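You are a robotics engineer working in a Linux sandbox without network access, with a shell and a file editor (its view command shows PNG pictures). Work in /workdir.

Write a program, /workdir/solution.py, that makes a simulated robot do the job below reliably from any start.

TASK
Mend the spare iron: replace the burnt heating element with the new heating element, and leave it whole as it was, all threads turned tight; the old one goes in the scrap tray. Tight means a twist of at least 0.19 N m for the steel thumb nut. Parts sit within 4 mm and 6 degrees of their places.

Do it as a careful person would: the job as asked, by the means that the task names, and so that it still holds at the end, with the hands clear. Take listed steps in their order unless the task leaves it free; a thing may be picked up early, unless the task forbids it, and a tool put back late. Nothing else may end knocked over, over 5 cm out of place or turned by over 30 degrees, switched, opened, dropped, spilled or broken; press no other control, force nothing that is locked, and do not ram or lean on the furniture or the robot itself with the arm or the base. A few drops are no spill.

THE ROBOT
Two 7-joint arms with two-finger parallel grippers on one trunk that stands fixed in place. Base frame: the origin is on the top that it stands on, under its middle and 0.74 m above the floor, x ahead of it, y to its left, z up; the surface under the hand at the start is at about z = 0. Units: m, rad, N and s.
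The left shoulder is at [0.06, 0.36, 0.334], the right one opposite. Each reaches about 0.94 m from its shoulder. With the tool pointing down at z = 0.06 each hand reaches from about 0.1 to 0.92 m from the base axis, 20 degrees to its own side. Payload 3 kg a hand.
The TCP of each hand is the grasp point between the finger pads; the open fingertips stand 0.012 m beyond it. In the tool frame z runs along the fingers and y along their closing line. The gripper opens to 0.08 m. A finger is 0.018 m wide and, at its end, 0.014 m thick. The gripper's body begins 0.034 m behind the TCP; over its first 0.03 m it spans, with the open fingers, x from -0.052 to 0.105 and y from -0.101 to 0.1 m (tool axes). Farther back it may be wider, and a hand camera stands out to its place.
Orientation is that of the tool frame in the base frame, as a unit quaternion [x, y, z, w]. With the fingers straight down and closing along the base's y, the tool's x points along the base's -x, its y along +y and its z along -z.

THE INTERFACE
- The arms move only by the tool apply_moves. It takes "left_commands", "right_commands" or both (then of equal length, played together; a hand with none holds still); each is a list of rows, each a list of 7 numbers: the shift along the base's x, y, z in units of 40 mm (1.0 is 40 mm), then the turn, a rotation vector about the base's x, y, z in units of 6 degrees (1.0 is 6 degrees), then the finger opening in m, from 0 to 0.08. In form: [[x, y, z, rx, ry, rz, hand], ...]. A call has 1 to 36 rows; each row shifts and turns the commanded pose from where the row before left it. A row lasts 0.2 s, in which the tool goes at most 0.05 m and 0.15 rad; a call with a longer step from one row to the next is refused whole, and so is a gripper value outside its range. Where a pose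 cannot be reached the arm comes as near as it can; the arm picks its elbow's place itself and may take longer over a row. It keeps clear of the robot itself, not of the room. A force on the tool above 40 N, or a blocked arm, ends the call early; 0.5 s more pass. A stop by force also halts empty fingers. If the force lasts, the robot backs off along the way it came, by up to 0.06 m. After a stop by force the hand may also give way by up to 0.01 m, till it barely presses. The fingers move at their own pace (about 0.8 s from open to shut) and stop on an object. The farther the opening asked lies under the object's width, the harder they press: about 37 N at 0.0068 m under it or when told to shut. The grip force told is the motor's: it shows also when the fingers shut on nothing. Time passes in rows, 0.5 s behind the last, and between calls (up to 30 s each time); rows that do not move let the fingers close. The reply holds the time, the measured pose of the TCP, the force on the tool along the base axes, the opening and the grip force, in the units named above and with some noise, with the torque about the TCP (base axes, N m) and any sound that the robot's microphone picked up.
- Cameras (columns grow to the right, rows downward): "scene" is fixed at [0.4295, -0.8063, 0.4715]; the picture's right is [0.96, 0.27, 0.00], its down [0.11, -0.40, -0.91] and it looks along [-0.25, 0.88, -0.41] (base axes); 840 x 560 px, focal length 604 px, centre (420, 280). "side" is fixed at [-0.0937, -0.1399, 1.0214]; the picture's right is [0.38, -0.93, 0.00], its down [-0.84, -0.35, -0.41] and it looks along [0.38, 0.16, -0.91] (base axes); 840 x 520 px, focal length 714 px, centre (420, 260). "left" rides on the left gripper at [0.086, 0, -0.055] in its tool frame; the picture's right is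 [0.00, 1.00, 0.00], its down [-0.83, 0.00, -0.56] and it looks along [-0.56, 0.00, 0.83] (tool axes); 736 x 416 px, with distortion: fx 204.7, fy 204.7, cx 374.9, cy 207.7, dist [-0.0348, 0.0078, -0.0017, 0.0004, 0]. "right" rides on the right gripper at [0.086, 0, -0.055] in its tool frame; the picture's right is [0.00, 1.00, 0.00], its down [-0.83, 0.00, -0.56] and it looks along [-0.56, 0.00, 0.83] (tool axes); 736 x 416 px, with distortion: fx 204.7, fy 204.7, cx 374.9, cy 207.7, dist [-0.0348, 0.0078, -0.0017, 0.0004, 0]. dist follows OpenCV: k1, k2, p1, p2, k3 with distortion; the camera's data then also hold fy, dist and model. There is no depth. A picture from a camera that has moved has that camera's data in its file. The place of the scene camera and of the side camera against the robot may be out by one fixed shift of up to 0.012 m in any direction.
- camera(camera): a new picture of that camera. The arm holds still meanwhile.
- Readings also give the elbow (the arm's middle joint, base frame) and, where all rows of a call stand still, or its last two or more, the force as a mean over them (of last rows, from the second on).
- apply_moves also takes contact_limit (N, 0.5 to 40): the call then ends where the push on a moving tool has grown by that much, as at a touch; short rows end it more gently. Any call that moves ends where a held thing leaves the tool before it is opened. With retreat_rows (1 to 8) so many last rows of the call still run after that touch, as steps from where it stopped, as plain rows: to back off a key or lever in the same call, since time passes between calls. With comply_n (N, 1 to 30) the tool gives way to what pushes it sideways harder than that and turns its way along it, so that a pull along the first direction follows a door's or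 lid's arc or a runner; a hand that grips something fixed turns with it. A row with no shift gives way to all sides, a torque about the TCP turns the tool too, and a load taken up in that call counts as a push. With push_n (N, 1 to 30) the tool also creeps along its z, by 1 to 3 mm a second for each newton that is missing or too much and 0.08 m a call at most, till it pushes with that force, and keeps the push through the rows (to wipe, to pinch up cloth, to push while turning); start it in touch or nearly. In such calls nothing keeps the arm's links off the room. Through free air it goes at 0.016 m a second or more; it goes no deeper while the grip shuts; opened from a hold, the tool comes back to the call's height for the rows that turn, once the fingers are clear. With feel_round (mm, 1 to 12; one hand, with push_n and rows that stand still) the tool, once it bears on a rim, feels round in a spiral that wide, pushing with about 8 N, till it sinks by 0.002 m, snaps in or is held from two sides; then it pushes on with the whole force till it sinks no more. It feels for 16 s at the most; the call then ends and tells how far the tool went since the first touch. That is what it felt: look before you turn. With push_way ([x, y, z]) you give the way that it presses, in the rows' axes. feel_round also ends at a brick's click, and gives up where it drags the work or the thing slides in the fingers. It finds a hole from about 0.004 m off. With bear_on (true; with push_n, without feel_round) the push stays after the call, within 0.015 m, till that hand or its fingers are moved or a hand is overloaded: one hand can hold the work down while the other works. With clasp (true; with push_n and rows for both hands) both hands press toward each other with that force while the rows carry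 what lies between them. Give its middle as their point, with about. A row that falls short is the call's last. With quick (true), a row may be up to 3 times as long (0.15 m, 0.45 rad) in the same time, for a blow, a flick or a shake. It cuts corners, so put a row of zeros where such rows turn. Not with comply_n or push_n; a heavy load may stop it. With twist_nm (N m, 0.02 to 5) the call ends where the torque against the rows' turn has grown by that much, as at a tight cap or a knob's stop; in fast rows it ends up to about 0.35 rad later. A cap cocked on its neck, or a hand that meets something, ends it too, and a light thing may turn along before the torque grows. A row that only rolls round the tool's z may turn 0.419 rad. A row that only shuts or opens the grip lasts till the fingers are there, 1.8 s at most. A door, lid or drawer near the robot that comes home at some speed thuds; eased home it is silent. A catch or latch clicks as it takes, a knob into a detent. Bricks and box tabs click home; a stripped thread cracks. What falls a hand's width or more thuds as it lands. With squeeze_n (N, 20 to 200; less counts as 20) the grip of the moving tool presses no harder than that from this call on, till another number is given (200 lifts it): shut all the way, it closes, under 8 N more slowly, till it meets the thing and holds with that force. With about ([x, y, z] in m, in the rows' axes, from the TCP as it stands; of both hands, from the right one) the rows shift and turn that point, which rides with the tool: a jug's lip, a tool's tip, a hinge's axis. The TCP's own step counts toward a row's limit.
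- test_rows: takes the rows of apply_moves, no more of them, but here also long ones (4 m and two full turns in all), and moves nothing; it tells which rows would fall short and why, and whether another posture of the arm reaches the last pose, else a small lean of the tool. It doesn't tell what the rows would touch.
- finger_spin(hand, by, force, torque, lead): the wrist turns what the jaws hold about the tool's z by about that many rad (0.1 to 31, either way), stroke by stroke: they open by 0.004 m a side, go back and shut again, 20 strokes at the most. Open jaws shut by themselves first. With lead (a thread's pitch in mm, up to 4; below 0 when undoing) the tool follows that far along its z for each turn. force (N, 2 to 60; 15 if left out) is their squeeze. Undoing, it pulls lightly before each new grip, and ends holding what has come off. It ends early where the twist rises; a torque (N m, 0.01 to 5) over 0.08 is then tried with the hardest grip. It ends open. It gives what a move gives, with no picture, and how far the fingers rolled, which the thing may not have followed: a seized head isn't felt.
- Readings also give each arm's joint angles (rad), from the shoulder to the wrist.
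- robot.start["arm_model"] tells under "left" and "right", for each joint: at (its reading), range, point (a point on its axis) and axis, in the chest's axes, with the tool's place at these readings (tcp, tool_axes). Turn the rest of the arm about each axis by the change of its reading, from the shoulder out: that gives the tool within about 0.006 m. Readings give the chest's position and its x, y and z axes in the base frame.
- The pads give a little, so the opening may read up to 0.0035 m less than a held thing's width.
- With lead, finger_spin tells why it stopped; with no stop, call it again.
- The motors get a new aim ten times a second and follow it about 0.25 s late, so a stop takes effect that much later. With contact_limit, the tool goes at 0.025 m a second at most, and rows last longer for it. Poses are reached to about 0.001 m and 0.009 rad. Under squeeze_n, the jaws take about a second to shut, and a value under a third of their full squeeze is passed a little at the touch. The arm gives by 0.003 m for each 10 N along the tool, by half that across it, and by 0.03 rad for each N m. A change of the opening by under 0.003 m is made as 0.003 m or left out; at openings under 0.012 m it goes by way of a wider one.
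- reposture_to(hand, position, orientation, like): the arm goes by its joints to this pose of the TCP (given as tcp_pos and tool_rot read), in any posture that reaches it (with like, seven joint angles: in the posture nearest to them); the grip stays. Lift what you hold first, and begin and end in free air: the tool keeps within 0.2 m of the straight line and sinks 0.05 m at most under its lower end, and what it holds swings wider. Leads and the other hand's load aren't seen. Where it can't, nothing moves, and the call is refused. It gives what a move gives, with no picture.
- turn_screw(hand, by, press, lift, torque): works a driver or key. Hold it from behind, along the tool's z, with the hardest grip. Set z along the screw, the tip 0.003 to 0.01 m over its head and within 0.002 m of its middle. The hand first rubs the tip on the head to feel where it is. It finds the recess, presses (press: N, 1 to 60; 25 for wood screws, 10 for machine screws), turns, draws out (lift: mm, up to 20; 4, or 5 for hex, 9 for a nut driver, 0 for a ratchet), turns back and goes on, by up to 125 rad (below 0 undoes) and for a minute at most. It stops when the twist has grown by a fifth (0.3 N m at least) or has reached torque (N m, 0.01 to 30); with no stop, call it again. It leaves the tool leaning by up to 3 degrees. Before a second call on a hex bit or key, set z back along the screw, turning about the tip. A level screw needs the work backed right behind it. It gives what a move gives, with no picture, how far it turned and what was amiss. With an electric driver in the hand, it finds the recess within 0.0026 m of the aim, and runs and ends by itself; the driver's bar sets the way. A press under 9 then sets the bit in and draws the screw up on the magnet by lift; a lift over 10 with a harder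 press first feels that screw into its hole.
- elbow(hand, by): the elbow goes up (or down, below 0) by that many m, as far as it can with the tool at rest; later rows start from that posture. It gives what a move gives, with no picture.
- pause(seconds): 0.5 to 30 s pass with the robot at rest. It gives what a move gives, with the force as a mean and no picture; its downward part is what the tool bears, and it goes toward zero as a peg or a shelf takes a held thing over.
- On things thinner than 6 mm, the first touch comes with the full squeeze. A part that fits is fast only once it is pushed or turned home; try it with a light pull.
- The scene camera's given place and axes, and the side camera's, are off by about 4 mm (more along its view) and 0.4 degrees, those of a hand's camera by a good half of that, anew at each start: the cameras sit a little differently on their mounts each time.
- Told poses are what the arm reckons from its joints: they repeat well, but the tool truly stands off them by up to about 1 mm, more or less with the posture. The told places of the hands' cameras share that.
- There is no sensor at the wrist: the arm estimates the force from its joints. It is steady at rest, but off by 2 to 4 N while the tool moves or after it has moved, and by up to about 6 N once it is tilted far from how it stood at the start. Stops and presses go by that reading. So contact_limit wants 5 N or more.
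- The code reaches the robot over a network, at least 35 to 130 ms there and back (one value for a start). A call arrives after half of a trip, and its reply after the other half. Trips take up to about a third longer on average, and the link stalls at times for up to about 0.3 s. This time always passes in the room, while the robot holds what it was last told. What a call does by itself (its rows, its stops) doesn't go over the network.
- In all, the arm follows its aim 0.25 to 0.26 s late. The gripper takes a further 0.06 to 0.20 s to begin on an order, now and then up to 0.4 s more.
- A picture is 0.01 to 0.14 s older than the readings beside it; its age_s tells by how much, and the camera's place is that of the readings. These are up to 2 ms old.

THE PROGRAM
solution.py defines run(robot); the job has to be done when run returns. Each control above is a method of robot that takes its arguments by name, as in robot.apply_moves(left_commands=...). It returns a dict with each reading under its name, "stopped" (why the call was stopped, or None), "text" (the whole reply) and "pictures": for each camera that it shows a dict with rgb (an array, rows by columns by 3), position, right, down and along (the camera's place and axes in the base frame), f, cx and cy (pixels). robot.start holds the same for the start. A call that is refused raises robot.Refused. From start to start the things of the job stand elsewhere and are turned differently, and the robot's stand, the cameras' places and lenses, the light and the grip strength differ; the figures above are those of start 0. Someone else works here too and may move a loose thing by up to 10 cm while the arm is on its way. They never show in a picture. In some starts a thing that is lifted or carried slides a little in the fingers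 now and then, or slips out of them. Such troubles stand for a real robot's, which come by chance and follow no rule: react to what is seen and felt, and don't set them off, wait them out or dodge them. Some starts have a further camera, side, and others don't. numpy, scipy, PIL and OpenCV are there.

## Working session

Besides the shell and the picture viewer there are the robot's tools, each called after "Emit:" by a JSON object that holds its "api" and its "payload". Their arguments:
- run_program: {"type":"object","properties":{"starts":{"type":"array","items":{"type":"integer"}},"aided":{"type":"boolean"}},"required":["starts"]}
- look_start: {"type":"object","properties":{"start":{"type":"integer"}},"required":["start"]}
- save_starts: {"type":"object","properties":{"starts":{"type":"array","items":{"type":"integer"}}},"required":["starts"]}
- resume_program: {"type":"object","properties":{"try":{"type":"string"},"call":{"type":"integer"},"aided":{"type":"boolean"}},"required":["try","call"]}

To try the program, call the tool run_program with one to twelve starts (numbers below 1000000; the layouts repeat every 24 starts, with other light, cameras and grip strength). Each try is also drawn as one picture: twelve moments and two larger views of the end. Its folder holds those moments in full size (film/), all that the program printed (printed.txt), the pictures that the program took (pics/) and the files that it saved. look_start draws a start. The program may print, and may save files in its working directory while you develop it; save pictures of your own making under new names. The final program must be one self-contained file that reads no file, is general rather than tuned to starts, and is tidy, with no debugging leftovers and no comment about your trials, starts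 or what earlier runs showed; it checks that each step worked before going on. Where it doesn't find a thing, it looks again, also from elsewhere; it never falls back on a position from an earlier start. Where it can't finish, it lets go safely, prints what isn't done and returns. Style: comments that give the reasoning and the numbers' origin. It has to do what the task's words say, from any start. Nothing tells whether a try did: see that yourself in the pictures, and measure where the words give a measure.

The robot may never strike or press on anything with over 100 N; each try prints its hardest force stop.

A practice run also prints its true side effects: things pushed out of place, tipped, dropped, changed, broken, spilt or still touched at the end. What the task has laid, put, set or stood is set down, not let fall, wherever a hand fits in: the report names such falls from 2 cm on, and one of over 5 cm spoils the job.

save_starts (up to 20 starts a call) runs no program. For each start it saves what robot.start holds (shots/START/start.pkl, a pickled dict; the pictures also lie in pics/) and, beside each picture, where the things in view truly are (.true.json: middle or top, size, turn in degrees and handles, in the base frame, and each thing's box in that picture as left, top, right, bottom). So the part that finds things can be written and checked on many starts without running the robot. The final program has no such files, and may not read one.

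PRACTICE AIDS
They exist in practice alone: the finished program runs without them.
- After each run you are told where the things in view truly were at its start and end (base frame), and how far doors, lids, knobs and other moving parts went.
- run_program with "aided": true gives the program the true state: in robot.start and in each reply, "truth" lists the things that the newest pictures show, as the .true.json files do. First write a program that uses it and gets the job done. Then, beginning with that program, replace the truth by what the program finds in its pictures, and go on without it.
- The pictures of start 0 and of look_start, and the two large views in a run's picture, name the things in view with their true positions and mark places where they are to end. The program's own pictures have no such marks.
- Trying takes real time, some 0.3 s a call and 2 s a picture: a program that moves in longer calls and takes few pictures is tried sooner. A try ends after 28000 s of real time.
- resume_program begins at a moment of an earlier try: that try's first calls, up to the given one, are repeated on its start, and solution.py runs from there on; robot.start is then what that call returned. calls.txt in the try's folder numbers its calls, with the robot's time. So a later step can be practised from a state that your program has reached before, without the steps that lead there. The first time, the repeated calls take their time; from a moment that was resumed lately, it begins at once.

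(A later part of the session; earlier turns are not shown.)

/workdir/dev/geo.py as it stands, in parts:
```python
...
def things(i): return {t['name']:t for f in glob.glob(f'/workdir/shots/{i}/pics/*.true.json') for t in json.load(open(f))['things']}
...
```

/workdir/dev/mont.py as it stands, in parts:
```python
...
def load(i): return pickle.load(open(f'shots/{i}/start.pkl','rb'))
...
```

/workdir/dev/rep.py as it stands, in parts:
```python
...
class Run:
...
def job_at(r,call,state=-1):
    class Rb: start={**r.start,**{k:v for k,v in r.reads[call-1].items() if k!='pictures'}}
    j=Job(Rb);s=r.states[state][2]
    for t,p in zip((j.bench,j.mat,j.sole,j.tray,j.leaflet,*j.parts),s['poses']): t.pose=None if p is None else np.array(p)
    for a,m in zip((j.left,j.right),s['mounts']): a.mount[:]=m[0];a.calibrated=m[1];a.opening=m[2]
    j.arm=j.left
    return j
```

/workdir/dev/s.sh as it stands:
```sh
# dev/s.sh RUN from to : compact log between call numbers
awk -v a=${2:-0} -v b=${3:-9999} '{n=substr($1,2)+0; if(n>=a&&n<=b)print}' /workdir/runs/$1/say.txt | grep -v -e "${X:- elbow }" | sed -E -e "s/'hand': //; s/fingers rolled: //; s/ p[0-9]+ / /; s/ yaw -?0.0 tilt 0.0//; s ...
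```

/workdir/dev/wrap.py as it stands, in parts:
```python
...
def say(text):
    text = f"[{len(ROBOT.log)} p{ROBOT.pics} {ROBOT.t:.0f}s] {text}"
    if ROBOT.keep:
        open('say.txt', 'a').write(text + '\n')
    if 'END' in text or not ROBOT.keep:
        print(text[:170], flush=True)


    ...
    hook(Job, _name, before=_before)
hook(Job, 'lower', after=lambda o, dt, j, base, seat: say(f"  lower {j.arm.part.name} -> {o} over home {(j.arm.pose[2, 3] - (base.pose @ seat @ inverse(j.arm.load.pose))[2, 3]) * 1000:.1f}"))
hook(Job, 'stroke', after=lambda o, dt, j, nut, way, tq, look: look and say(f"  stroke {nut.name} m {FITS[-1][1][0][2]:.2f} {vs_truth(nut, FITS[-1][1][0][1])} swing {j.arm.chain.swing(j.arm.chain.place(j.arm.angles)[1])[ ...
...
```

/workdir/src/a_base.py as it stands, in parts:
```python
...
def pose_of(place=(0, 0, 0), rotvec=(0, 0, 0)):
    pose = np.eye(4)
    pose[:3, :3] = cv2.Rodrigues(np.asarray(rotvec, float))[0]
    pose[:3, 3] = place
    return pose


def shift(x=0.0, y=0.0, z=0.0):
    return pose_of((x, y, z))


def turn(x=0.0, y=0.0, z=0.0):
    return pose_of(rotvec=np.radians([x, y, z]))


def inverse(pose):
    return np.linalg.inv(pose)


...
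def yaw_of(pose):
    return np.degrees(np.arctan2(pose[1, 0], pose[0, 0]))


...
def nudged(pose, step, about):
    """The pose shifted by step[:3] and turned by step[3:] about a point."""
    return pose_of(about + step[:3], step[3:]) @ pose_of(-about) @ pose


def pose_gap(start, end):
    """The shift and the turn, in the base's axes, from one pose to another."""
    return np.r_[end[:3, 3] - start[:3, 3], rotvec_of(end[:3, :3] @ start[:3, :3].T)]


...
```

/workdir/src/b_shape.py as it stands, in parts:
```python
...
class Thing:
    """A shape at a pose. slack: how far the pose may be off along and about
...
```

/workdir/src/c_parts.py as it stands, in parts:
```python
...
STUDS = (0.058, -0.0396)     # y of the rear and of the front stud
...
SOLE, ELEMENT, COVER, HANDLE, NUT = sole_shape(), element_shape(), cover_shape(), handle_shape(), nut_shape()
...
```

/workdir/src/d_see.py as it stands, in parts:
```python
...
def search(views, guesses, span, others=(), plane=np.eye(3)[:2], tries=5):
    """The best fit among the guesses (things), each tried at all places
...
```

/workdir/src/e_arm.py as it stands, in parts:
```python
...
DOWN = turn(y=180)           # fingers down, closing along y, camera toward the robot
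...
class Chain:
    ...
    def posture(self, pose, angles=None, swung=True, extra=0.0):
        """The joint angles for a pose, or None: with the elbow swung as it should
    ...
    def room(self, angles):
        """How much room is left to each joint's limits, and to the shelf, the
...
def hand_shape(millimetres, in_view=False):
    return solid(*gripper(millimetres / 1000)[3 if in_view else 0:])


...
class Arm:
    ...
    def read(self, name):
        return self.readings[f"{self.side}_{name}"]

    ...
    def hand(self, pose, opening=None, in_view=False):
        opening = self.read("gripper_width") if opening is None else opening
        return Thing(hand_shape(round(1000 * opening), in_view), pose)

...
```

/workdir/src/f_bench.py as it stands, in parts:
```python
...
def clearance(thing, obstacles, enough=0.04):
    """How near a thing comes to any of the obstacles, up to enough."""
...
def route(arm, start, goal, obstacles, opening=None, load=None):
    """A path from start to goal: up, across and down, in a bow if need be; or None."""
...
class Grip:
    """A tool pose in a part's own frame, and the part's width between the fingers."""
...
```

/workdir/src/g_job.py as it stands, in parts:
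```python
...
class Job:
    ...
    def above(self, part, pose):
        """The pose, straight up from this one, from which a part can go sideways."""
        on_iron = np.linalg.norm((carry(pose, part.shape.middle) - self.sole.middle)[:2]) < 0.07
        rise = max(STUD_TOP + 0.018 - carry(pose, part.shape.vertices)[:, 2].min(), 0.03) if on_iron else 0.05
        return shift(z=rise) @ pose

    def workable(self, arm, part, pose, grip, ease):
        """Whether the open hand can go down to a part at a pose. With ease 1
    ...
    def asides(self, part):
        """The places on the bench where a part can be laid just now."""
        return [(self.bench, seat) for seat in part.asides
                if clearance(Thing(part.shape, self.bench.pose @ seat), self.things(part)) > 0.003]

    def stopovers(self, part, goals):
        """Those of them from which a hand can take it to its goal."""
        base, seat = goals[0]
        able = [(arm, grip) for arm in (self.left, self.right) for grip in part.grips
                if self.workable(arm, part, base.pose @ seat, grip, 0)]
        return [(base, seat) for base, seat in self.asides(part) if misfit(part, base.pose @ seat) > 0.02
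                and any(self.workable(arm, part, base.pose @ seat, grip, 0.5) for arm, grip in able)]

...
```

Emit:
{"api": "resume_program", "payload": {"try": "025_start2", "call": 334, "aided": true}}

```text
start 2: the program ran to its end; ended at 1266 s after 142 calls; force stops 0; side effects: si cover is still touched; picture: runs/026_start2/film.png
truly, at the start (base frame, m): heating element middle [0.346, -0.301, 0.019], turned 67.0 degrees; iron cover middle [0.285, -0.047, 0.044], turned -90.0 degrees; iron handle middle [0.285, -0.041, 0.089], turned -90.0 degrees; steel thumb nut middle [0.285, 0.008, 0.134], turned -90.0 degrees; steel thumb nut middle [0.285, -0.09, 0.134], turned -90.0 degrees; scrap top [0.343, 0.261, 0.004], turned -111.0 degrees; spare iron leaflet middle [0.585, -0.05, 0.133], turned -90.0 degrees; spare part board middle [0.322, -0.309, 0.004], turned -98.0 degrees; scrap tray middle [0.343, 0.261, 0.015], turned -111.0 degrees; olive t-shirt middle [0.422, -0.546, 0.049], its own corners (two of the hem, then the upper outer ends) [[0.44, -0.625, 0.006], [0.411, -0.53, 0.005], [0.531, -0.617, 0.017], [0.366, -0.61, 0.005]], the middle of its top edge [0.46, -0.463, 0.011], 11% lying open; spare iron sole middle [0.285, -0.05, 0.074], turned -90.0 degrees; repair mat middle [0.285, -0.05, 0.008], turned -90.0 degrees; tee tub middle [0.44, -0.545, 0.04], turned -90.0 degrees
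truly, at the end (base frame, m): heating element middle [0.282, -0.038, 0.029], turned -90.0 degrees; iron cover middle [0.284, -0.044, 0.143], turned -90.0 degrees; iron handle middle [0.527, 0.405, 0.037], turned -120.0 degrees; steel thumb nut middle [0.451, 0.419, 0.009], turned 10.0 degrees; steel thumb nut middle [0.288, 0.12, 0.009], turned 42.0 degrees; burnt heating element middle [0.344, 0.259, 0.015], turned -111.0 degrees; scrap top [0.343, 0.261, 0.004], turned -111.0 degrees; spare iron sole middle [0.284, -0.05, 0.075], turned -90.0 degrees; repair mat middle [0.285, -0.05, 0.008], turned -90.0 degrees; pressing cloth middle [0.217, -0.563, 0.023], its own corners [[0.17, -0.641, 0.026], [0.27, -0.636, 0.01], [0.263, -0.489, 0.03], [0.129, -0.504, 0.029]], 31% lying open; cloth dish middle [0.22, -0.57, 0.013], turned -90.0 degrees; olive t-shirt middle [0.422, -0.546, 0.049], its own corners (two of the hem, then the upper outer ends) [[0.44, -0.625, 0.006], [0.411, -0.53, 0.005], [0.531, -0.617, 0.017], [0.366, -0.61, 0.005]], the middle of its top edge [0.46, -0.463, 0.011], 11% lying open; tee tub middle [0.44, -0.545, 0.04], turned -90.0 degrees; spare iron leaflet middle [0.585, -0.05, 0.133], turned -90.0 degrees; spare part board middle [0.322, -0.309, 0.004], turned -98.0 degrees; scrap tray middle [0.343, 0.261, 0.015], turned -111.0 degrees
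truly, parts that move: door lever turns from 0 (shut) to 40 (open) degrees: -0 at the start, -0 to -0 on the way, -0 at the end
[142 p29 1266s] END cpu 3 real 255
```

```bash
cd /workdir; python3 - <<'E'
import re
L=open('runs/026_start2/say.txt').read().split('\n')
for i,l in enumerate(L):
    if 'PROBE' in l:
        w=re.search(r'm ([\d.]+) .* slid (\[.*?\] \[.*?\])',L[i+1]); t=L[i+2].split('TRUE')[1]
        print(re.sub(r' +',' ',(l.split('PROBE')[1]+' | '+w[1]+' '+w[2]+' | '+re.sub(r"'[a-z ]+', ",'',t)).replace(', ',' ').replace('0.','.')))
E
mkdir -p dev/data; ls runs/026_start2/pics | head -5; ls runs/026_start2/pics | wc -l
```

```text
 0 0 0 err [.73 .49 .33] [.07 .62 .1 ] touched True rise 93.8 dF [-.4 -.2 -.2] M [.04 .01 -.06] | .56 [.3 .0 2.1] [-1.1 -1.7 -1.3] | [([.285 -.048 .137] -87.0 2) ([.284 -.05 .074] -9.0 0)]
 -.6 0 0 err [ .09 .46 -.12] [-.05 -.06 -.01] touched True rise 92.1 dF [.8 .4 .6] M [-.1 -.19 -.12] | .57 [-.1 -.1 2.4] [-1.1 -1.8 -1.5] | [([.284 -.048 .136] -88.0 1) ([.284 -.05 .075] -9.0 0)]
 -.6 -.6 0 err [ 1.05 -.16 -.13] [-.03 -.17 -.17] touched True rise 91.4 dF [ .3 -.6 1. ] M [.02 .04 -.05] | .58 [-1.0 .1 3.3] [-.3 -.0 -1.5] | [([.282 -.047 .136] -88.0 3) ([.284 -.05 .074] -9.0 0)]
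 0 -.6 0 err [-.21 -.06 -.24] [-.03 -.38 -.02] touched False rise 9.7 dF [-.1 -1.4 3.8] M [.21 .02 -.06] | .62 [-1.8 .3 3.6] [-.0 .8 -1.7] | [([.283 -.046 .136] -88.0 1) ([.284 -.05 .074] -9.0 0)]
 .6 -.6 0 err [ .28 -.53 .18] [-.07 -.17 -.28] touched False rise 9.5 dF [-.7 -.5 1.9] M [.06 .01 -.11] | .62 [-2.0 .2 3.8] [.0 .9 -1.7] | [([.283 -.045 .136] -88.0 1) ([.284 -.05 .074] -9.0 0)]
 .6 0 0 err [-.27 -.39 -.05] [-.16 -.23 -.17] touched False rise 9.6 dF [-.3 -.5 2.6] M [-.01 .01 -.12] | .61 [-1.9 .3 3.6] [-.0 1.3 -1.7] | [([.283 -.045 .136] -88.0 1) ([.284 -.05 .075] -9.0 0)]
 .6 .6 0 err [ .44 -.08 -.16] [ .16 -.02 .17] touched True rise 91.4 dF [2. .2 2.2] M [.04 .17 -.05] | .60 [-2.2 -.0 4.0] [.0 1.2 -1.9] | [([.283 -.045 .137] -88.0 0) ([.284 -.05 .075] -9.0 0)]
 0 .6 0 err [.28 .23 .36] [.15 .3 .05] touched False rise 91.3 dF [.4 .7 2.9] M [-.1 .17 .05] | .61 [-2.1 -.0 3.9] [.0 1.1 -1.9] | [([.283 -.044 .137] -88.0 0) ([.284 -.05 .075] -9.0 0)]
 -.6 .6 0 err [ .59 .35 -.09] [-.43 .09 -.01] touched True rise 91.2 dF [-.4 . .9] M [-.09 .16 -.01] | .62 [-2.2 .3 3.7] [.0 .8 -2.1] | [([.282 -.044 .137] -88.0 0) ([.284 -.05 .074] -9.0 0)]
 -1.2 0 0 err [-.31 .1 -.21] [-.03 .13 -.15] touched True rise 91.5 dF [ .1 -.9 1. ] M [.11 .1 -.14] | .62 [-1.5 .1 3.6] [.0 .8 -2.2] | [([.282 -.045 .137] -88.0 0) ([.284 -.05 .075] -9.0 0)]
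 -1.2 -1.2 0 err [-.41 .03 .64] [-.09 .1 -.04] touched True rise 91.3 dF [. . .7] M [.06 .14 -.1] | .62 [-1.8 .2 3.9] [.0 1.2 -2.2] | [([.281 -.047 .137] -88.0 1) ([.284 -.05 .074] -9.0 0)]
 0 -1.2 0 err [ .5 -.38 .31] [ .08 . -.01] touched False rise 9.3 dF [ .2 -.8 1.2] M [.06 .09 .07] | .63 [-1.9 .1 3.8] [.0 1.3 -2.2] | [([.283 -.046 .136] -88.0 1) ([.284 -.05 .075] -9.0 0)]
 1.2 -1.2 0 err [ .22 -.18 -.24] [-.26 -.05 -.02] touched False rise 89.7 dF [-.8 -.8 -.1] M [.17 .11 -.28] | .64 [-2.0 .1 3.5] [.0 1.3 -2.3] | [([.284 -.046 .135] -88.0 1) ([.284 -.05 .075] -9.0 0)]
 1.2 0 0 err [-.09 -.87 -.04] [.23 .1 .05] touched False rise 9.2 dF [-1. -.4 .6] M [.2 .11 .05] | .62 [-2.2 .3 3.7] [.0 1.3 -2.2] | [([.284 -.045 .136] -88.0 0) ([.284 -.05 .075] -9.0 0)]
 1.2 1.2 0 err [-.23 .02 -.02] [ .11 -.05 . ] touched True rise 91.8 dF [ .5 -1.6 1.2] M [.26 .06 -.11] | .63 [-1.8 -.3 3.6] [.0 1.2 -2.5] | [([.284 -.044 .137] -88.0 0) ([.284 -.05 .074] -9.0 0)]
 0 1.2 0 err [-.35 .7 -. ] [ .08 -.06 -.26] touched False rise 9.6 dF [ .9 -1.4 2.8] M [.16 .12 -.02] | .63 [-1.8 .1 3.3] [.0 1.0 -2.4] | [([.283 -.045 .136] -88.0 0) ([.284 -.05 .074] -9.0 0)]
 -1.2 1.2 0 err [-.77 -.49 -.72] [.04 .05 .17] touched False rise 91.4 dF [ . -.7 3.9] M [.26 .26 .0] | .63 [-1.9 .4 3.5] [.0 .7 -2.7] | [([.282 -.044 .137] -89.0 0) ([.284 -.05 .074] -9.0 0)]
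 0 0 0 err [-.23 -.57 -.29] [ .25 .09 -.06] touched False rise 9.6 dF [ 1.1 -.7 3.5] M [.23 .39 -.1] | .64 [-1.7 .2 3.8] [.1 1.0 -2.7] | [([.282 -.045 .136] -89.0 1) ([.284 -.05 .074] -9.0 0)]
 0 0 1 err [ .01 -.5 .5 ] [.38 .14 .03] touched True rise 91.0 dF [-1.3 -.1 .3] M [-.05 .01 .02] | .65 [-1.9 -.0 3.4] [.1 1.1 -2.8] | [([.283 -.045 .137] -87.0 0) ([.284 -.05 .074] -9.0 0)]
 0 0 -1 err [ .29 -.38 .07] [.03 .05 .12] touched False rise 89.9 dF [-.1 -1.6 .2] M [-.04 .1 .08] | .64 [-1.8 -.1 3.4] [.1 1.1 -2.7] | [([.283 -.045 .135] -89.0 0) ([.284 -.05 .075] -9.0 0)]
 -1.8 0 0 err [ .52 .06 -.18] [-.15 -.01 -.04] touched True rise 91.7 dF [ .2 .3 -.2] M [.2 .0 -.05] | .63 [-1.7 -.2 3.5] [.1 1.1 -2.9] | [([.281 -.045 .137] -88.0 0) ([.284 -.05 .074] -9.0 0)]
 0 -1.8 0 err [-.04 .33 -.02] [-.3 -.04 .18] touched False rise 9.4 dF [1.1 . .9] M [.08 .05 -.04] | .64 [-1.7 -.1 3.5] [.1 1.2 -2.8] | [([.283 -.046 .136] -89.0 0) ([.284 -.05 .075] -9.0 0)]
 1.8 0 0 err [.43 .01 .4 ] [-.11 -.23 .31] touched False rise 9.9 dF [ .2 -.9 4.1] M [.02 .28 .07] | .62 [-1.4 .3 2.7] [.1 .7 -3.6] | [([.285 -.046 .136] -88.0 1) ([.284 -.05 .074] -9.0 0)]
 0 1.8 0 err [ .23 -.05 -.47] [-.27 -.09 -.29] touched False rise 92.0 dF [2.8 .3 2.6] M [.02 .04 -.01] | .76 [.0 .1 2.2] [.1 .8 -4.9] | [([.283 -.044 .137] -89.0 0) ([.284 -.05 .074] -9.0 0)]
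 -2.6 0 0 err [-.24 .33 -.25] [ .12 -.19 .2 ] touched True rise 92.9 dF [-.8 -.7 .6] M [.21 .18 -.13] | .76 [-.0 .1 2.1] [.1 .8 -4.8] | [([.281 -.046 .137] -91.0 0) ([.284 -.05 .074] -9.0 0)]
 0 -2.6 0 err [ .18 -.31 -.18] [-.2 -.29 -.33] touched True rise 93.2 dF [-.2 .2 -.3] M [-.03 .11 -.06] | .76 [-.1 .7 2.5] [.1 .9 -4.8] | [([.284 -.049 .137] -9.0 0) ([.284 -.05 .074] -9.0 0)]
 2.6 0 0 err [.66 .18 .53] [-.05 -.33 .01] touched False rise 89.3 dF [ .3 -.8 1.6] M [.05 .12 .12] | .75 [.0 -.0 2.5] [.0 1.5 -5.0] | [([.285 -.047 .134] -9.0 0) ([.284 -.05 .075] -9.0 0)]
 0 2.6 0 err [ .1 .01 -.1 ] [-.03 -.41 -.02] touched False rise 9.7 dF [-.9 -.9 1.2] M [.0 .0 .06] | .78 [-.3 .0 2.4] [.0 1.7 -5.1] | [([.283 -.045 .135] -9.0 0) ([.284 -.05 .075] -9.0 0)]
379_left.json
379_left.png
380_left.json
380_left.png
386_left.json
60
```

```bash
cd /workdir/dev; mkdir -p data/026_start2; cp -r ../runs/026_start2/pics data/026_start2/; cat > t24.py <<'E'
from rep import *
np.set_printoptions(precision=2,suppress=True,linewidth=200)
def P(st,h='left'): return pose_of(st[h+'_tcp_pos'],Rotation.from_quat(st[h+'_tool_rot']).as_rotvec())
def errs(name,a,b,show=True):
    r=Run(name);C=None;out=[]
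    for i in range(a,min(b,len(r.log))):
        nm,k,rep=r.log[i]
        if nm=='camera': 
            if show and C is not None: print(i+1,'cam',pose_gap(C,P(r.reads[i]))[:3]*1000)
            continue
        if nm!='apply_moves' or 'left_commands' not in k: C=None;continue
        if C is not None:
            for row in k['left_commands']:
                row=np.array(row);C=nudged(C,np.r_[row[:3]*.04,np.radians(row[3:6]*6)],C[:3,3])
            if not rep['stopped']:
                e=pose_gap(C,P(r.reads[i]));out.append(e)
                if show: print(i+1,len(k['left_commands']),'mv',np.array(k['left_commands'])[:,:3].sum(0)*40,'err',e[:3]*1000,np.degrees(e[3:]))
        if rep['stopped']:
            C=P(r.reads[i])
            if show: print(i+1,'stop')
    return out
errs('026_start2',0,70)
E
python3 t24.py
```

```text
5 stop
6 cam [0. 0. 0.]
7 2 mv [-0.63  0.71  5.17] err [-0.87  1.09 -0.07] [-0.2  -0.14 -0.16]
8 4 mv [ 0.41 -1.36  1.62] err [-0.88  0.24  0.6 ] [-0.2  -0.1  -0.16]
9 4 mv [ 0.01  0.84 -0.68] err [-0.79  0.7   0.48] [-0.25 -0.16 -0.18]
10 stop
11 cam [0. 0. 0.]
12 2 mv [-0.79  0.64  6.92] err [-0.71  0.06  0.18] [0.32 0.13 0.39]
13 4 mv [ 0.55 -0.24  0.23] err [-1.16  0.39 -0.06] [ 0.29 -0.04  0.23]
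14 4 mv [ 0.45 -0.34  0.23] err [-0.1   0.23 -0.19] [ 0.26 -0.21  0.06]
15 stop
16 cam [0. 0. 0.]
17 2 mv [0.35 0.66 7.63] err [-0.15 -0.16 -0.33] [0.24 0.08 0.09]
18 4 mv [0.01 0.86 1.14] err [ 0.74  0.07 -0.17] [0.12 0.27 0.07]
19 4 mv [-0.89 -0.24 -0.16] err [ 0.52  0.01 -0.42] [ 0.09 -0.11  0.06]
20 11 mv [ 0.21  0.06 -8.76] err [ 0.21 -0.06  0.24] [ 0.18 -0.03  0.04]
21 cam [ 0.21 -0.06  0.24]
22 2 mv [0.31 0.06 8.34] err [-0.31  0.78 -0.3 ] [0.07 0.16 0.02]
23 4 mv [ 0.52 -0.27  0.82] err [-0.03  0.25 -0.52] [ 0.   -0.01  0.25]
24 4 mv [-0.28  0.53  0.22] err [ 0.25 -0.28 -0.35] [-0.07 -0.18 -0.02]
25 12 mv [-0.28  0.53 -9.18] err [-0.07  0.19  0.13] [ 0.49 -0.16  0.11]
26 cam [-0.07  0.19  0.13]
27 2 mv [ 0.32 -0.47  8.52] err [-0.29  0.56 -0.99] [0.28 0.14 0.24]
28 4 mv [0.17 0.49 1.35] err [ 0.55  0.57 -0.34] [ 0.12 -0.1   0.08]
29 4 mv [-0.83 -0.01 -0.65] err [ 0.28  0.19 -0.38] [-0.03 -0.33 -0.09]
30 11 mv [ 0.27  0.39 -8.95] err [-0.08  0.    0.17] [0.14 0.04 0.1 ]
31 cam [-0.08  0.    0.17]
32 2 mv [0.37 0.19 8.45] err [-0.55  0.11 -0.48] [-0.16  0.27 -0.12]
33 4 mv [0.46 0.38 0.46] err [-0.11  0.03 -0.63] [-0.    0.25  0.05]
34 4 mv [-0.44  0.08  0.16] err [ 0.33 -0.05 -0.79] [0.16 0.23 0.22]
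35 stop
36 cam [0. 0. 0.]
37 2 mv [-0.14  0.18  7.56] err [-0.16  0.02 -0.36] [-0.05 -0.17 -0.18]
38 4 mv [-0.38  0.37  0.74] err [ 0.22 -0.25 -0.7 ] [-0.17 -0.37 -0.13]
39 4 mv [-0.38  0.27  0.34] err [ 0.51 -0.02 -0.34] [-0.02 -0.07 -0.08]
40 12 mv [-0.28 -0.23 -9.36] err [0.39 0.42 0.92] [-0.33  0.09 -0.03]
41 cam [0.39 0.42 0.92]
42 2 mv [ 0.12 -0.43  7.74] err [0.47 0.25 0.38] [ 0.07 -0.12  0.02]
43 4 mv [-0.59  0.05  0.39] err [ 0.06 -0.1   0.19] [0.1  0.11 0.02]
44 4 mv [0.41 0.35 0.19] err [0.66 0.24 0.09] [-0.33  0.2   0.01]
45 stop
46 cam [0. 0. 0.]
47 2 mv [ 0.61 -0.35  7.79] err [0.19 0.05 0.31] [-0.03 -0.13 -0.  ]
48 4 mv [-1.09 -0.7  -0.49] err [-0.11  0.04  0.09] [-0.05  0.   -0.15]
49 4 mv [0.31 0.   0.21] err [-0.42  0.14 -0.12] [-0.08  0.14 -0.3 ]
50 stop
51 cam [0. 0. 0.]
52 2 mv [-0.49 -0.2   7.51] err [-0.51 -0.   -0.41] [ 0.11 -0.33 -0.14]
53 4 mv [ 1.11 -1.73  0.36] err [-0.02  0.23 -0.27] [ 0.02 -0.24 -0.19]
54 4 mv [-0.49 -0.23 -0.14] err [-0.43  0.25  0.36] [-0.07 -0.14 -0.23]
55 stop
56 cam [0. 0. 0.]
57 2 mv [0.51 0.47 7.66] err [-0.51 -0.17 -0.36] [ 0.21 -0.07 -0.04]
58 4 mv [1.4  0.48 0.69] err [-0.21  0.25 -0.35] [ 0.29 -0.06 -0.05]
59 4 mv [-0.3  -0.42 -0.01] err [ 0.29 -0.12 -0.04] [ 0.37 -0.06 -0.07]
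60 12 mv [-0.5   0.38 -9.31] err [ 0.79 -0.1   0.27] [ 0.44 -0.05 -0.08]
61 cam [ 0.79 -0.1   0.27]
62 2 mv [-0.5  -0.02  8.69] err [-0.01 -0.27  0.08] [ 0.52 -0.05 -0.09]
63 4 mv [1.98 0.28 0.04] err [ 0.3  -0.55  0.34] [ 0.26 -0.1  -0.11]
64 4 mv [-0.32  0.28 -0.26] err [ 0.52 -0.73  0.09] [ 0.   -0.15 -0.13]
65 11 mv [-0.22  0.18 -8.76] err [ 0.34 -0.4  -0.25] [ 0.21 -0.07 -0.16]
66 cam [ 0.34 -0.4  -0.25]
67 2 mv [ 0.18 -0.32  9.34] err [ 0.06  0.32 -0.7 ] [ 0.41  0.02 -0.18]
68 4 mv [0.29 0.57 0.14] err [ 0.87  0.06 -0.44] [ 0.17 -0.02 -0.13]
69 4 mv [-0.81  0.27 -0.26] err [ 0.77 -0.81 -0.48] [ 0.4   0.08 -0.08]
70 11 mv [ 0.09  0.87 -8.96] err [ 0.48 -0.78 -0.32] [ 0.16  0.05 -0.03]
```

```bash
cd /workdir; grep -n 'passed its limit' runs/025_start17/say.txt | cut -c1-200; n=$(grep 'passed its limit' runs/025_start17/say.txt | head -1 | sed -E 's/^\[([0-9]+).*/\1/'); W=200 sh dev/s.sh 025_start17 $((n-10)) $((n+6)); echo; for s in 0 14 17 20 22 21 3; do echo "== $s: $(grep -e 'feel_round' -e 'lower.*nut.*' -e tightened runs/025_start$s/say.txt | sed -E 's/.*first touch: /went/; s/.*lower (front|rear) nut -> /L/; s/over home //; s/.*tightened (front|rear) nut/T/; s/0\.00//g' | tr '\n' ' ')"; done
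```

```text
202:[367 p86 1232s]    apply_moves {'push_n': 10, 'feel_round': 3, 'push_way': [0, 0, -1]} p=[0.2821, -0.041, 0.0691] F=[-0.2, 0.0, -0.1] w=0.0309 STOP=stopped in row 4 (left hand): the force on the t
[358 1196s] weigh cover m 0.75 s 1045 w 0.0309 slid [-0.5 0.1 0.3] [0.3 -0.1 0.1] at [536.1 293.0 76.5] yaw -42.8 tilt 0.1 ERR [1.1 1.0 0.5] 0.2
[362 1204s] weigh cover m 0.74 s 1036 w 0.0309 slid [-0.5 -0.1 0.1] [0.3 0.0 -0.3] at [282.1 -47.2 185.2] yaw 0.4 tilt 0.2 ERR [0.1 0.8 0.2] 0.4
[362 1204s] track sole n1 m 0.00 s 0 at [282.9 -51.3 78.9] yaw 0.2 tilt 0.0 ERR [-0.1 -0.3 3.9] 0.2
[366 1216s] {contact_limit: 9} p=[0.2829 -0.042 0.0719] F=[-1.6 0.6 -1.9] w=0.0308 STOP=row 23 : changed by as muc 
[367 1232s] {push_n: 10 feel_round: 3 push_way: [0 0 -1]} p=[0.2821 -0.041 0.0691] F=[-0.2 0.0 -0.1] w=0.0309 STOP=row 4 : passed its limit a the left tool went since the first touch: [-0.0007 0.0013 
[367 1232s] lower cover -> True over home 0.9
[368 1232s] weigh cover m 0.77 s 996 w 0.0309 slid [0.2 0.4 1.3] [0.3 0.3 -2.3] at [282.2 -45.4 44.1] yaw 0.1 tilt 0.3 ERR [0.2 1.6 0.1] 0.1
[371 1235s] track cover n1 m 0.82 s 1002 at [281.8 -45.6 44.4] yaw 0.2 tilt 0.0 ERR [-0.2 1.4 0.4] 0.2
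[371 1235s] == look_over sole cpu 38

== 0: LTrue -0.1 LTrue 0.0 LTrue -0.4 T True rise 0.0 LTrue -0.4 T True rise -0.2 T True rise -0.4 
== 14: LTrue 0.1 LTrue 0.5 LTrue -0.7 T True rise 0.0 LTrue -0.5 T True rise -0.2 T True rise -0.3 
== 17: LTrue 0.2 LTrue 0.1 went[-07, 13, -23] LTrue -0.2 T True rise -0.0 LTrue -0.0 T True rise 0.0 T True rise -0.0 
== 20: LTrue -0.1 LTrue 0.0 LTrue -0.8 T True rise -0.2 
== 22: LTrue 0.2 LTrue 0.2 LTrue -0.3 T True rise -0.4 LTrue -0.7 T True rise 0.2 T True rise -0.0 
== 21: LTrue 0.2 LTrue -0.1 LTrue -0.3 T True rise -0.2 LTrue -0.5 T True rise 0.1 T True rise 0.4 
== 3: LTrue 0.5 LTrue -0.0 LTrue -0.5 T True rise -0.4 LTrue -0.3 T True rise -0.1 T True rise 0.0 
```

```bash
cd /workdir/dev; cat > t25.py <<'E'
from rep import *
np.set_printoptions(precision=3,suppress=True,linewidth=200)
r=Run('025_start7');j=job_at(r,288,-2);print(r.states[-2][:2]);s=r.states[-1][2]
j.new.pose=np.array(s['poses'][-1]);j.arm=arm=j.right;part=j.new
goals=[(j.sole,part.seat)]
so=j.stopovers(part,goals);print(len(j.asides(part)),len(so))
names='q1 q2 q3 q4 q5 q6 q7 shelf mast sh tall'.split()
g=Grip(inverse(part.pose)@arm.pose,.009);g0=(part.grips+part.makeshifts)[26]
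print(arm.pose,arm.angles)
for base,seat in so:
    pose=base.pose@seat;o=''
    for gg in (g0,g):
        w=j.workable(arm,part,pose,gg,0)
        rt=w and bool(route(arm,arm.pose,j.above(part,pose)@gg.pose,j.things(part),gg.width,Thing(part.shape,inverse(gg.pose))))
        o+=f' {w} {rt}'
    if 'True' in o: print(seat[:3,3],round(yaw_of(seat)),o)
q=arm.chain.posture(arm.pose);rr=arm.chain.room(q);print(dict(zip(names,rr.round(3))),clearance(arm.hand(arm.pose),j.things(part)))
E
python3 t25.py
```

```text
('bring', 'new element')
46 20
[[-0.903 -0.089 -0.421  0.257]
 [-0.087  0.996 -0.023 -0.411]
 [ 0.422  0.016 -0.907  0.075]
 [ 0.     0.     0.     1.   ]] [-1.401 -0.834  1.672  2.958  1.03   1.047 -0.96 ]
[ 0.009 -0.262 -0.018] -60  True True False False
[ 0.009 -0.307 -0.018] -60  True True False False
[ 0.007 -0.255 -0.018] -90  True True False False
[ 0.007 -0.2   -0.018] -90  True True False False
{'q1': np.float64(1.24), 'q2': np.float64(0.74), 'q3': np.float64(0.972), 'q4': np.float64(0.077), 'q5': np.float64(1.839), 'q6': np.float64(0.785), 'q7': np.float64(2.694), 'shelf': np.float64(0.082), 'mast': np.float64(0.09), 'sh': np.float64(0.453), 'tall': np.float64(0.1)} 0.02856521335557008
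```

```bash
cd /workdir/dev; cat > t26.py <<'E'
import pickle,glob,numpy as np
# list jumps of things that were not in the hand
for f in sorted(glob.glob('/workdir/runs/02[3-9]_*/log.pkl')):
    try: start,log,states=pickle.load(open(f,'rb'))
    except Exception as e: continue
    last={};st=dict(start)
    for n,(nm,k,r) in enumerate(log):
        st.update(r)
        if not r.get('pictures'): continue
        h=k['camera'];tcp=np.array(st[h+'_tcp_pos'])
        for t in r.get('truth',[]):
            if 'centre' not in t or 'shirt' in t['name'] or 'cloth' in t['name']: continue
            key=t.get('id',t['name']);c=np.array(t['centre'])
            if 'nut' in t['name'] and 'id' not in t: continue
            held=np.linalg.norm(c-tcp)<.09 and st[h+'_finger_force']>10
            if key in last and not held and not last[key][2] and np.linalg.norm(c-last[key][1])>.012:
                print(f.split('/')[-2],key,last[key][0],last[key][1],'->',n+1,c,t['yaw'],'tcp',last[key][3].round(2),tcp.round(2))
            last[key]=(n+1,c,held,tcp)
print(t.keys())
E
python3 t26.py; grep -n -A3 -B6 'cover is not where' ../runs/024_start0/say.txt | cut -c1-170
```

```text
023_start1 iron cover 34 [ 0.235 -0.097  0.044] -> 40 [ 0.224 -0.079  0.044] -80.0 tcp [ 0.24 -0.04  0.14] [ 0.21 -0.03  0.2 ]
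023_start1 iron handle 34 [ 0.235 -0.091  0.089] -> 40 [ 0.223 -0.074  0.089] -80.0 tcp [ 0.24 -0.04  0.14] [ 0.21 -0.03  0.2 ]
023_start1 spare iron sole 34 [ 0.235 -0.1    0.074] -> 40 [ 0.225 -0.083  0.074] -80.0 tcp [ 0.24 -0.04  0.14] [ 0.21 -0.03  0.2 ]
023_start1 repair mat 34 [ 0.235 -0.1    0.008] -> 40 [ 0.223 -0.09   0.008] -85.0 tcp [ 0.24 -0.04  0.14] [ 0.21 -0.03  0.2 ]
023_start10 iron cover 33 [ 0.235 -0.097  0.044] -> 40 [ 0.232 -0.081  0.044] -83.0 tcp [ 0.24 -0.04  0.14] [ 0.23 -0.02  0.2 ]
023_start10 iron handle 33 [ 0.235 -0.091  0.089] -> 40 [ 0.231 -0.075  0.089] -83.0 tcp [ 0.24 -0.04  0.14] [ 0.23 -0.02  0.2 ]
023_start10 spare iron sole 33 [ 0.235 -0.1    0.074] -> 40 [ 0.232 -0.084  0.074] -83.0 tcp [ 0.24 -0.04  0.14] [ 0.23 -0.02  0.2 ]
023_start9 iron cover 34 [ 0.235 -0.097  0.044] -> 41 [ 0.227 -0.084  0.044] -80.0 tcp [ 0.24 -0.04  0.14] [ 0.22 -0.03  0.2 ]
023_start9 iron handle 34 [ 0.235 -0.091  0.089] -> 41 [ 0.226 -0.078  0.089] -80.0 tcp [ 0.24 -0.04  0.14] [ 0.22 -0.03  0.2 ]
023_start9 spare iron sole 34 [ 0.235 -0.1    0.074] -> 41 [ 0.227 -0.087  0.074] -80.0 tcp [ 0.24 -0.04  0.14] [ 0.22 -0.03  0.2 ]
024_start0 iron cover 325 [0.46  0.251 0.026] -> 330 [0.52  0.284 0.026] -150.0 tcp [ 0.23 -0.05  0.19] [0.47 0.25 0.1 ]
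024_start14 spare iron leaflet 168 [ 0.563 -0.115  0.133] -> 172 [ 0.58  -0.125  0.133] -92.0 tcp [0.61 0.23 0.07] [0.62 0.23 0.02]
025_start2 heating element 334 [ 0.283 -0.038  0.029] -> 347 [ 0.281 -0.051  0.098] -86.0 tcp [ 0.28 -0.04  0.21] [ 0.29 -0.05  0.21]
025_start9 heating element 367 [ 0.234 -0.088  0.029] -> 380 [ 0.235 -0.1    0.104] -93.0 tcp [ 0.23 -0.09  0.22] [ 0.23 -0.1   0.22]
dict_keys(['name', 'centre', 'size', 'yaw', 'tilt', 'foot_top_z'])
159-[321 p71 1008s]    elbow {'hand': 'left', 'by': 0.017} p=[0.2346, -0.0508, 0.1897] F=[-0.9, 0.5, 0.6] w=0.0325 STOP= 
160-[323 p71 1010s]    elbow {'hand': 'left', 'by': 0.017} p=[0.2341, -0.0503, 0.1902] F=[0.3, -0.9, 1.2] w=0.0325 STOP= 
161-[325 p72 1012s]   track sole n2 m 0.89 s 797 at [233.7, -50.7, 78.8] yaw 0.1 tilt 0.1 ERR [-0.3, -0.7, 3.8] 0.1
162-[325 p72 1012s] == bring cover cpu 32
163-[325 p72 1012s] plan cover cpu 0.1 left grip [0]
164-[328 p72 1018s]    elbow {'hand': 'left', 'by': -0.032} p=[0.4216, 0.1966, 0.1898] F=[-0.7, 0.3, 0.5] w=0.0494 STOP= 
165:[330 p73 1021s] !! track: Astray the cover is not where it was
166-[330 p73 1021s] == recover cover cpu 32
167-[332 p73 1024s]    elbow {'hand': 'left', 'by': -0.059} p=[0.4661, 0.2528, 0.1006] F=[0.8, 0.9, 0.7] w=0.0675 STOP= 
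168-[334 p74 1026s]    search span 0.15 n 83 cpu 2.0 match 0.56 seen 789 at [523.0, 286.0, 28.0] yaw -59 tilt 0
```

```bash
cd /workdir/dev; cp -r ../src /workdir/dev/src_025; cat > t27.py <<'E'
from lib import *
np.set_printoptions(precision=3,suppress=True,linewidth=200)
h=ConvexHull(HANDLE.vertices);com=np.array([0,.012,.09])
for eq,s in zip(h.equations,h.simplices):
    p=com-(com@eq[:3]+eq[3])*eq[:3];A=h.points[s];w=np.linalg.lstsq(np.vstack([A.T,np.ones(3)]),np.r_[p,1],rcond=None)[0]
    if w.min()>-.05: print('up',-eq[:3],'tilt',np.degrees(np.arccos(-eq[2])).round(),w,A.tolist())
for y in STUDS:
  for side in (1,-1):
    for phi in (48,62,66,72,90):
      o=[]
      for cam in (0,180):
        P=shift(0,y,.074)@turn(y=side*phi)@turn(z=cam)@DOWN@shift(z=-.004)
        hand=Thing(hand_shape(50),P);o.append(round(clearance(hand,[Thing(HANDLE,np.eye(4))])*1000,1))
      print(y,side,phi,o)
E
python3 t27.py; grep -h 'track sole n1' ../runs/025_start{0,14}/say.txt | cut -c1-120; grep -h 'track scrap' ../runs/025_start*/say.txt | cut -c1-150
```

```text
up [-0.982  0.    -0.19 ] tilt 101.0 [0.471 0.096 0.432] [[0.0146, -0.0396, 0.126], [0.0146, 0.058, 0.126], [0.0289, 0.058, 0.052]]
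up [ 0.032 -0.998 -0.045] tilt 93.0 [0.68  0.162 0.158] [[1.184919675787116e-12, 0.07390000000000001, 0.112], [-0.012417108811202922, 0.07620131666429732, 0.052], [2.1269676167855682e-12, 0.0766, 0.052]]
up [-0.032 -0.998 -0.045] tilt 93.0 [0.68  0.162 0.158] [[1.184919675787116e-12, 0.07390000000000001, 0.112], [0.012417108811202926, 0.07620131666429732, 0.052], [2.1269676167855682e-12, 0.0766, 0.052]]
up [ 0.981 -0.033 -0.19 ] tilt 101.0 [0.119 0.51  0.37 ] [[-0.0146, 0.05800000000165714, 0.126], [-0.0192, -0.0307, 0.1176], [-0.0289, 0.058000000002111154, 0.052]]
up [ 0.049  0.998 -0.045] tilt 93.0 [0.569 0.115 0.316] [[-2.3544512102265282e-12, -0.05550000000000001, 0.112], [-0.006917489683749725, -0.05515919005173803, 0.112], [-0.008120531367880112, -0.05780131666429732, 0.052]]
up [-0.049  0.998 -0.045] tilt 93.0 [0.569 0.316 0.115] [[-2.3544512102265282e-12, -0.05550000000000001, 0.112], [0.008120531367880105, -0.05780131666429732, 0.052], [0.006917489683749719, -0.055159190051738034, 0.112]]
up [-0. -0.  1.] tilt 0.0 [0.48  0.314 0.207] [[0.008120531367880105, -0.05780131666429732, 0.052], [-0.012417108811202922, 0.07620131666429732, 0.052], [2.1269676167855682e-12, 0.0766, 0.052]]
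up [-0.  0. -1.] tilt 180.0 [0.48  0.311 0.209] [[0.011756579423229555, -0.05135657942322956, 0.126], [-0.011756579423229557, 0.06975657942322956, 0.126], [-0.009466928748952367, 0.07134472106861592, 0.126]]
0.058 1 48 [np.float64(-4.5), np.float64(-4.5)]
0.058 1 62 [np.float64(5.5), np.float64(5.5)]
0.058 1 66 [np.float64(7.7), np.float64(7.7)]
0.058 1 72 [np.float64(7.8), np.float64(7.8)]
0.058 1 90 [np.float64(7.0), np.float64(7.0)]
0.058 -1 48 [np.float64(-5.4), np.float64(-5.4)]
0.058 -1 62 [np.float64(2.1), np.float64(2.1)]
0.058 -1 66 [np.float64(4.9), np.float64(4.9)]
0.058 -1 72 [np.float64(7.3), np.float64(7.3)]
0.058 -1 90 [np.float64(7.0), np.float64(7.0)]
-0.0396 1 48 [np.float64(-4.5), np.float64(-4.5)]
-0.0396 1 62 [np.float64(5.5), np.float64(5.5)]
-0.0396 1 66 [np.float64(7.7), np.float64(7.7)]
-0.0396 1 72 [np.float64(7.9), np.float64(7.9)]
-0.0396 1 90 [np.float64(7.2), np.float64(7.2)]
-0.0396 -1 48 [np.float64(-5.4), np.float64(-5.4)]
-0.0396 -1 62 [np.float64(2.1), np.float64(2.1)]
-0.0396 -1 66 [np.float64(4.9), np.float64(4.9)]
-0.0396 -1 72 [np.float64(7.3), np.float64(7.3)]
-0.0396 -1 90 [np.float64(7.2), np.float64(7.2)]
[347 p79 1107s]   track sole n1 m 0.91 s 660 at [234.1, -50.2, 78.8] yaw 0.1 tilt 0.0 ERR [0.1, -0.2, 3.8] 0.1
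[379 p87 1160s]   track sole n1 m 0.86 s 101 at [233.6, -50.3, 78.8] yaw 0.1 tilt 0.1 ERR [-0.4, -0.3, 3.8] 0.1
[409 p95 1212s]   track sole n1 m 0.79 s 160 at [233.3, -50.4, 78.8] yaw 0.2 tilt 0.1 ERR [-0.7, -0.4, 3.8] 0.2
[444 p103 1267s]   track sole n1 m 0.84 s 343 at [233.9, -50.6, 78.8] yaw 0.1 tilt 0.1 ERR [-0.1, -0.6, 4.8] 0.1
[536 p128 1610s]   track sole n1 m 0.85 s 270 at [234.2, -50.9, 78.8] yaw -0.3 tilt 0.1 ERR [0.2, 0.1, 4.8] -0.3
[314 p78 1097s]   track sole n1 m 0.89 s 655 at [282.6, -100.7, 78.7] yaw -0.0 tilt 0.1 ERR [-0.4, 0.3, 3.7] -0.0
[350 p86 1160s]   track sole n1 m 0.84 s 85 at [282.4, -101.1, 78.6] yaw -0.0 tilt 0.1 ERR [-0.6, -0.1, 3.6] -0.0
[379 p94 1211s]   track sole n1 m 0.82 s 167 at [282.1, -101.2, 78.6] yaw -0.1 tilt 0.0 ERR [-0.9, -0.2, 3.6] -0.1
[408 p102 1255s]   track sole n1 m 0.86 s 344 at [282.6, -101.0, 78.6] yaw -0.1 tilt 0.0 ERR [-0.4, 0.0, 4.6] -0.1
[502 p125 1586s]   track sole n1 m 0.87 s 269 at [282.4, -101.3, 78.6] yaw -0.4 tilt 0.0 ERR [-0.6, -0.3, 4.6] -0.4
[279 p62 976s]   track scrap tray n1 m 0.82 s 380 at [274.2, 246.8, 14.6] yaw -18.2 tilt 0.0 ERR [0.2, -0.2, -0.4] -0.2
[256 p60 1001s]   track scrap tray n1 m 0.87 s 364 at [332.1, 209.4, 14.5] yaw 10.1 tilt 0.0 ERR [0.1, -0.6, -0.5] 0.1
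[265 p60 1042s]   track scrap tray n1 m 0.76 s 380 at [354.5, 268.7, 14.6] yaw 1.6 tilt 0.0 ERR [-0.5, -0.3, -0.4] -0.4
[239 p56 907s]   track scrap tray n1 m 0.88 s 364 at [343.6, 260.2, 14.5] yaw -21.1 tilt 0.0 ERR [0.6, -0.8, -0.5] -0.1
[237 p56 821s]   track scrap tray n1 m 0.74 s 380 at [367.3, 172.9, 14.6] yaw -4.5 tilt 0.0 ERR [-0.7, -0.1, -0.4] -0.5
[295 p62 955s]   track scrap tray n1 m 0.77 s 332 at [273.5, 218.8, 14.5] yaw 8.1 tilt 0.0 ERR [0.5, 0.8, -0.5] 0.1
[232 p56 838s]   track scrap tray n1 m 0.76 s 372 at [346.6, 202.9, 14.5] yaw 6.0 tilt 0.0 ERR [-0.4, -0.1, -0.5] 0.0
[251 p58 998s]   track scrap tray n1 m 0.85 s 364 at [290.0, 199.2, 14.6] yaw 0.7 tilt 0.0 ERR [0.0, 0.2, -0.4] -0.3
[252 p57 1337s]   track scrap tray n1 m 0.83 s 364 at [346.9, 156.8, 14.5] yaw -1.0 tilt 0.0 ERR [-0.1, 0.8, -0.5] 0.0
[228 p56 897s]   track scrap tray n1 m 0.85 s 364 at [279.1, 184.9, 14.5] yaw 1.3 tilt 0.0 ERR [0.1, -0.1, -0.5] 0.3
```

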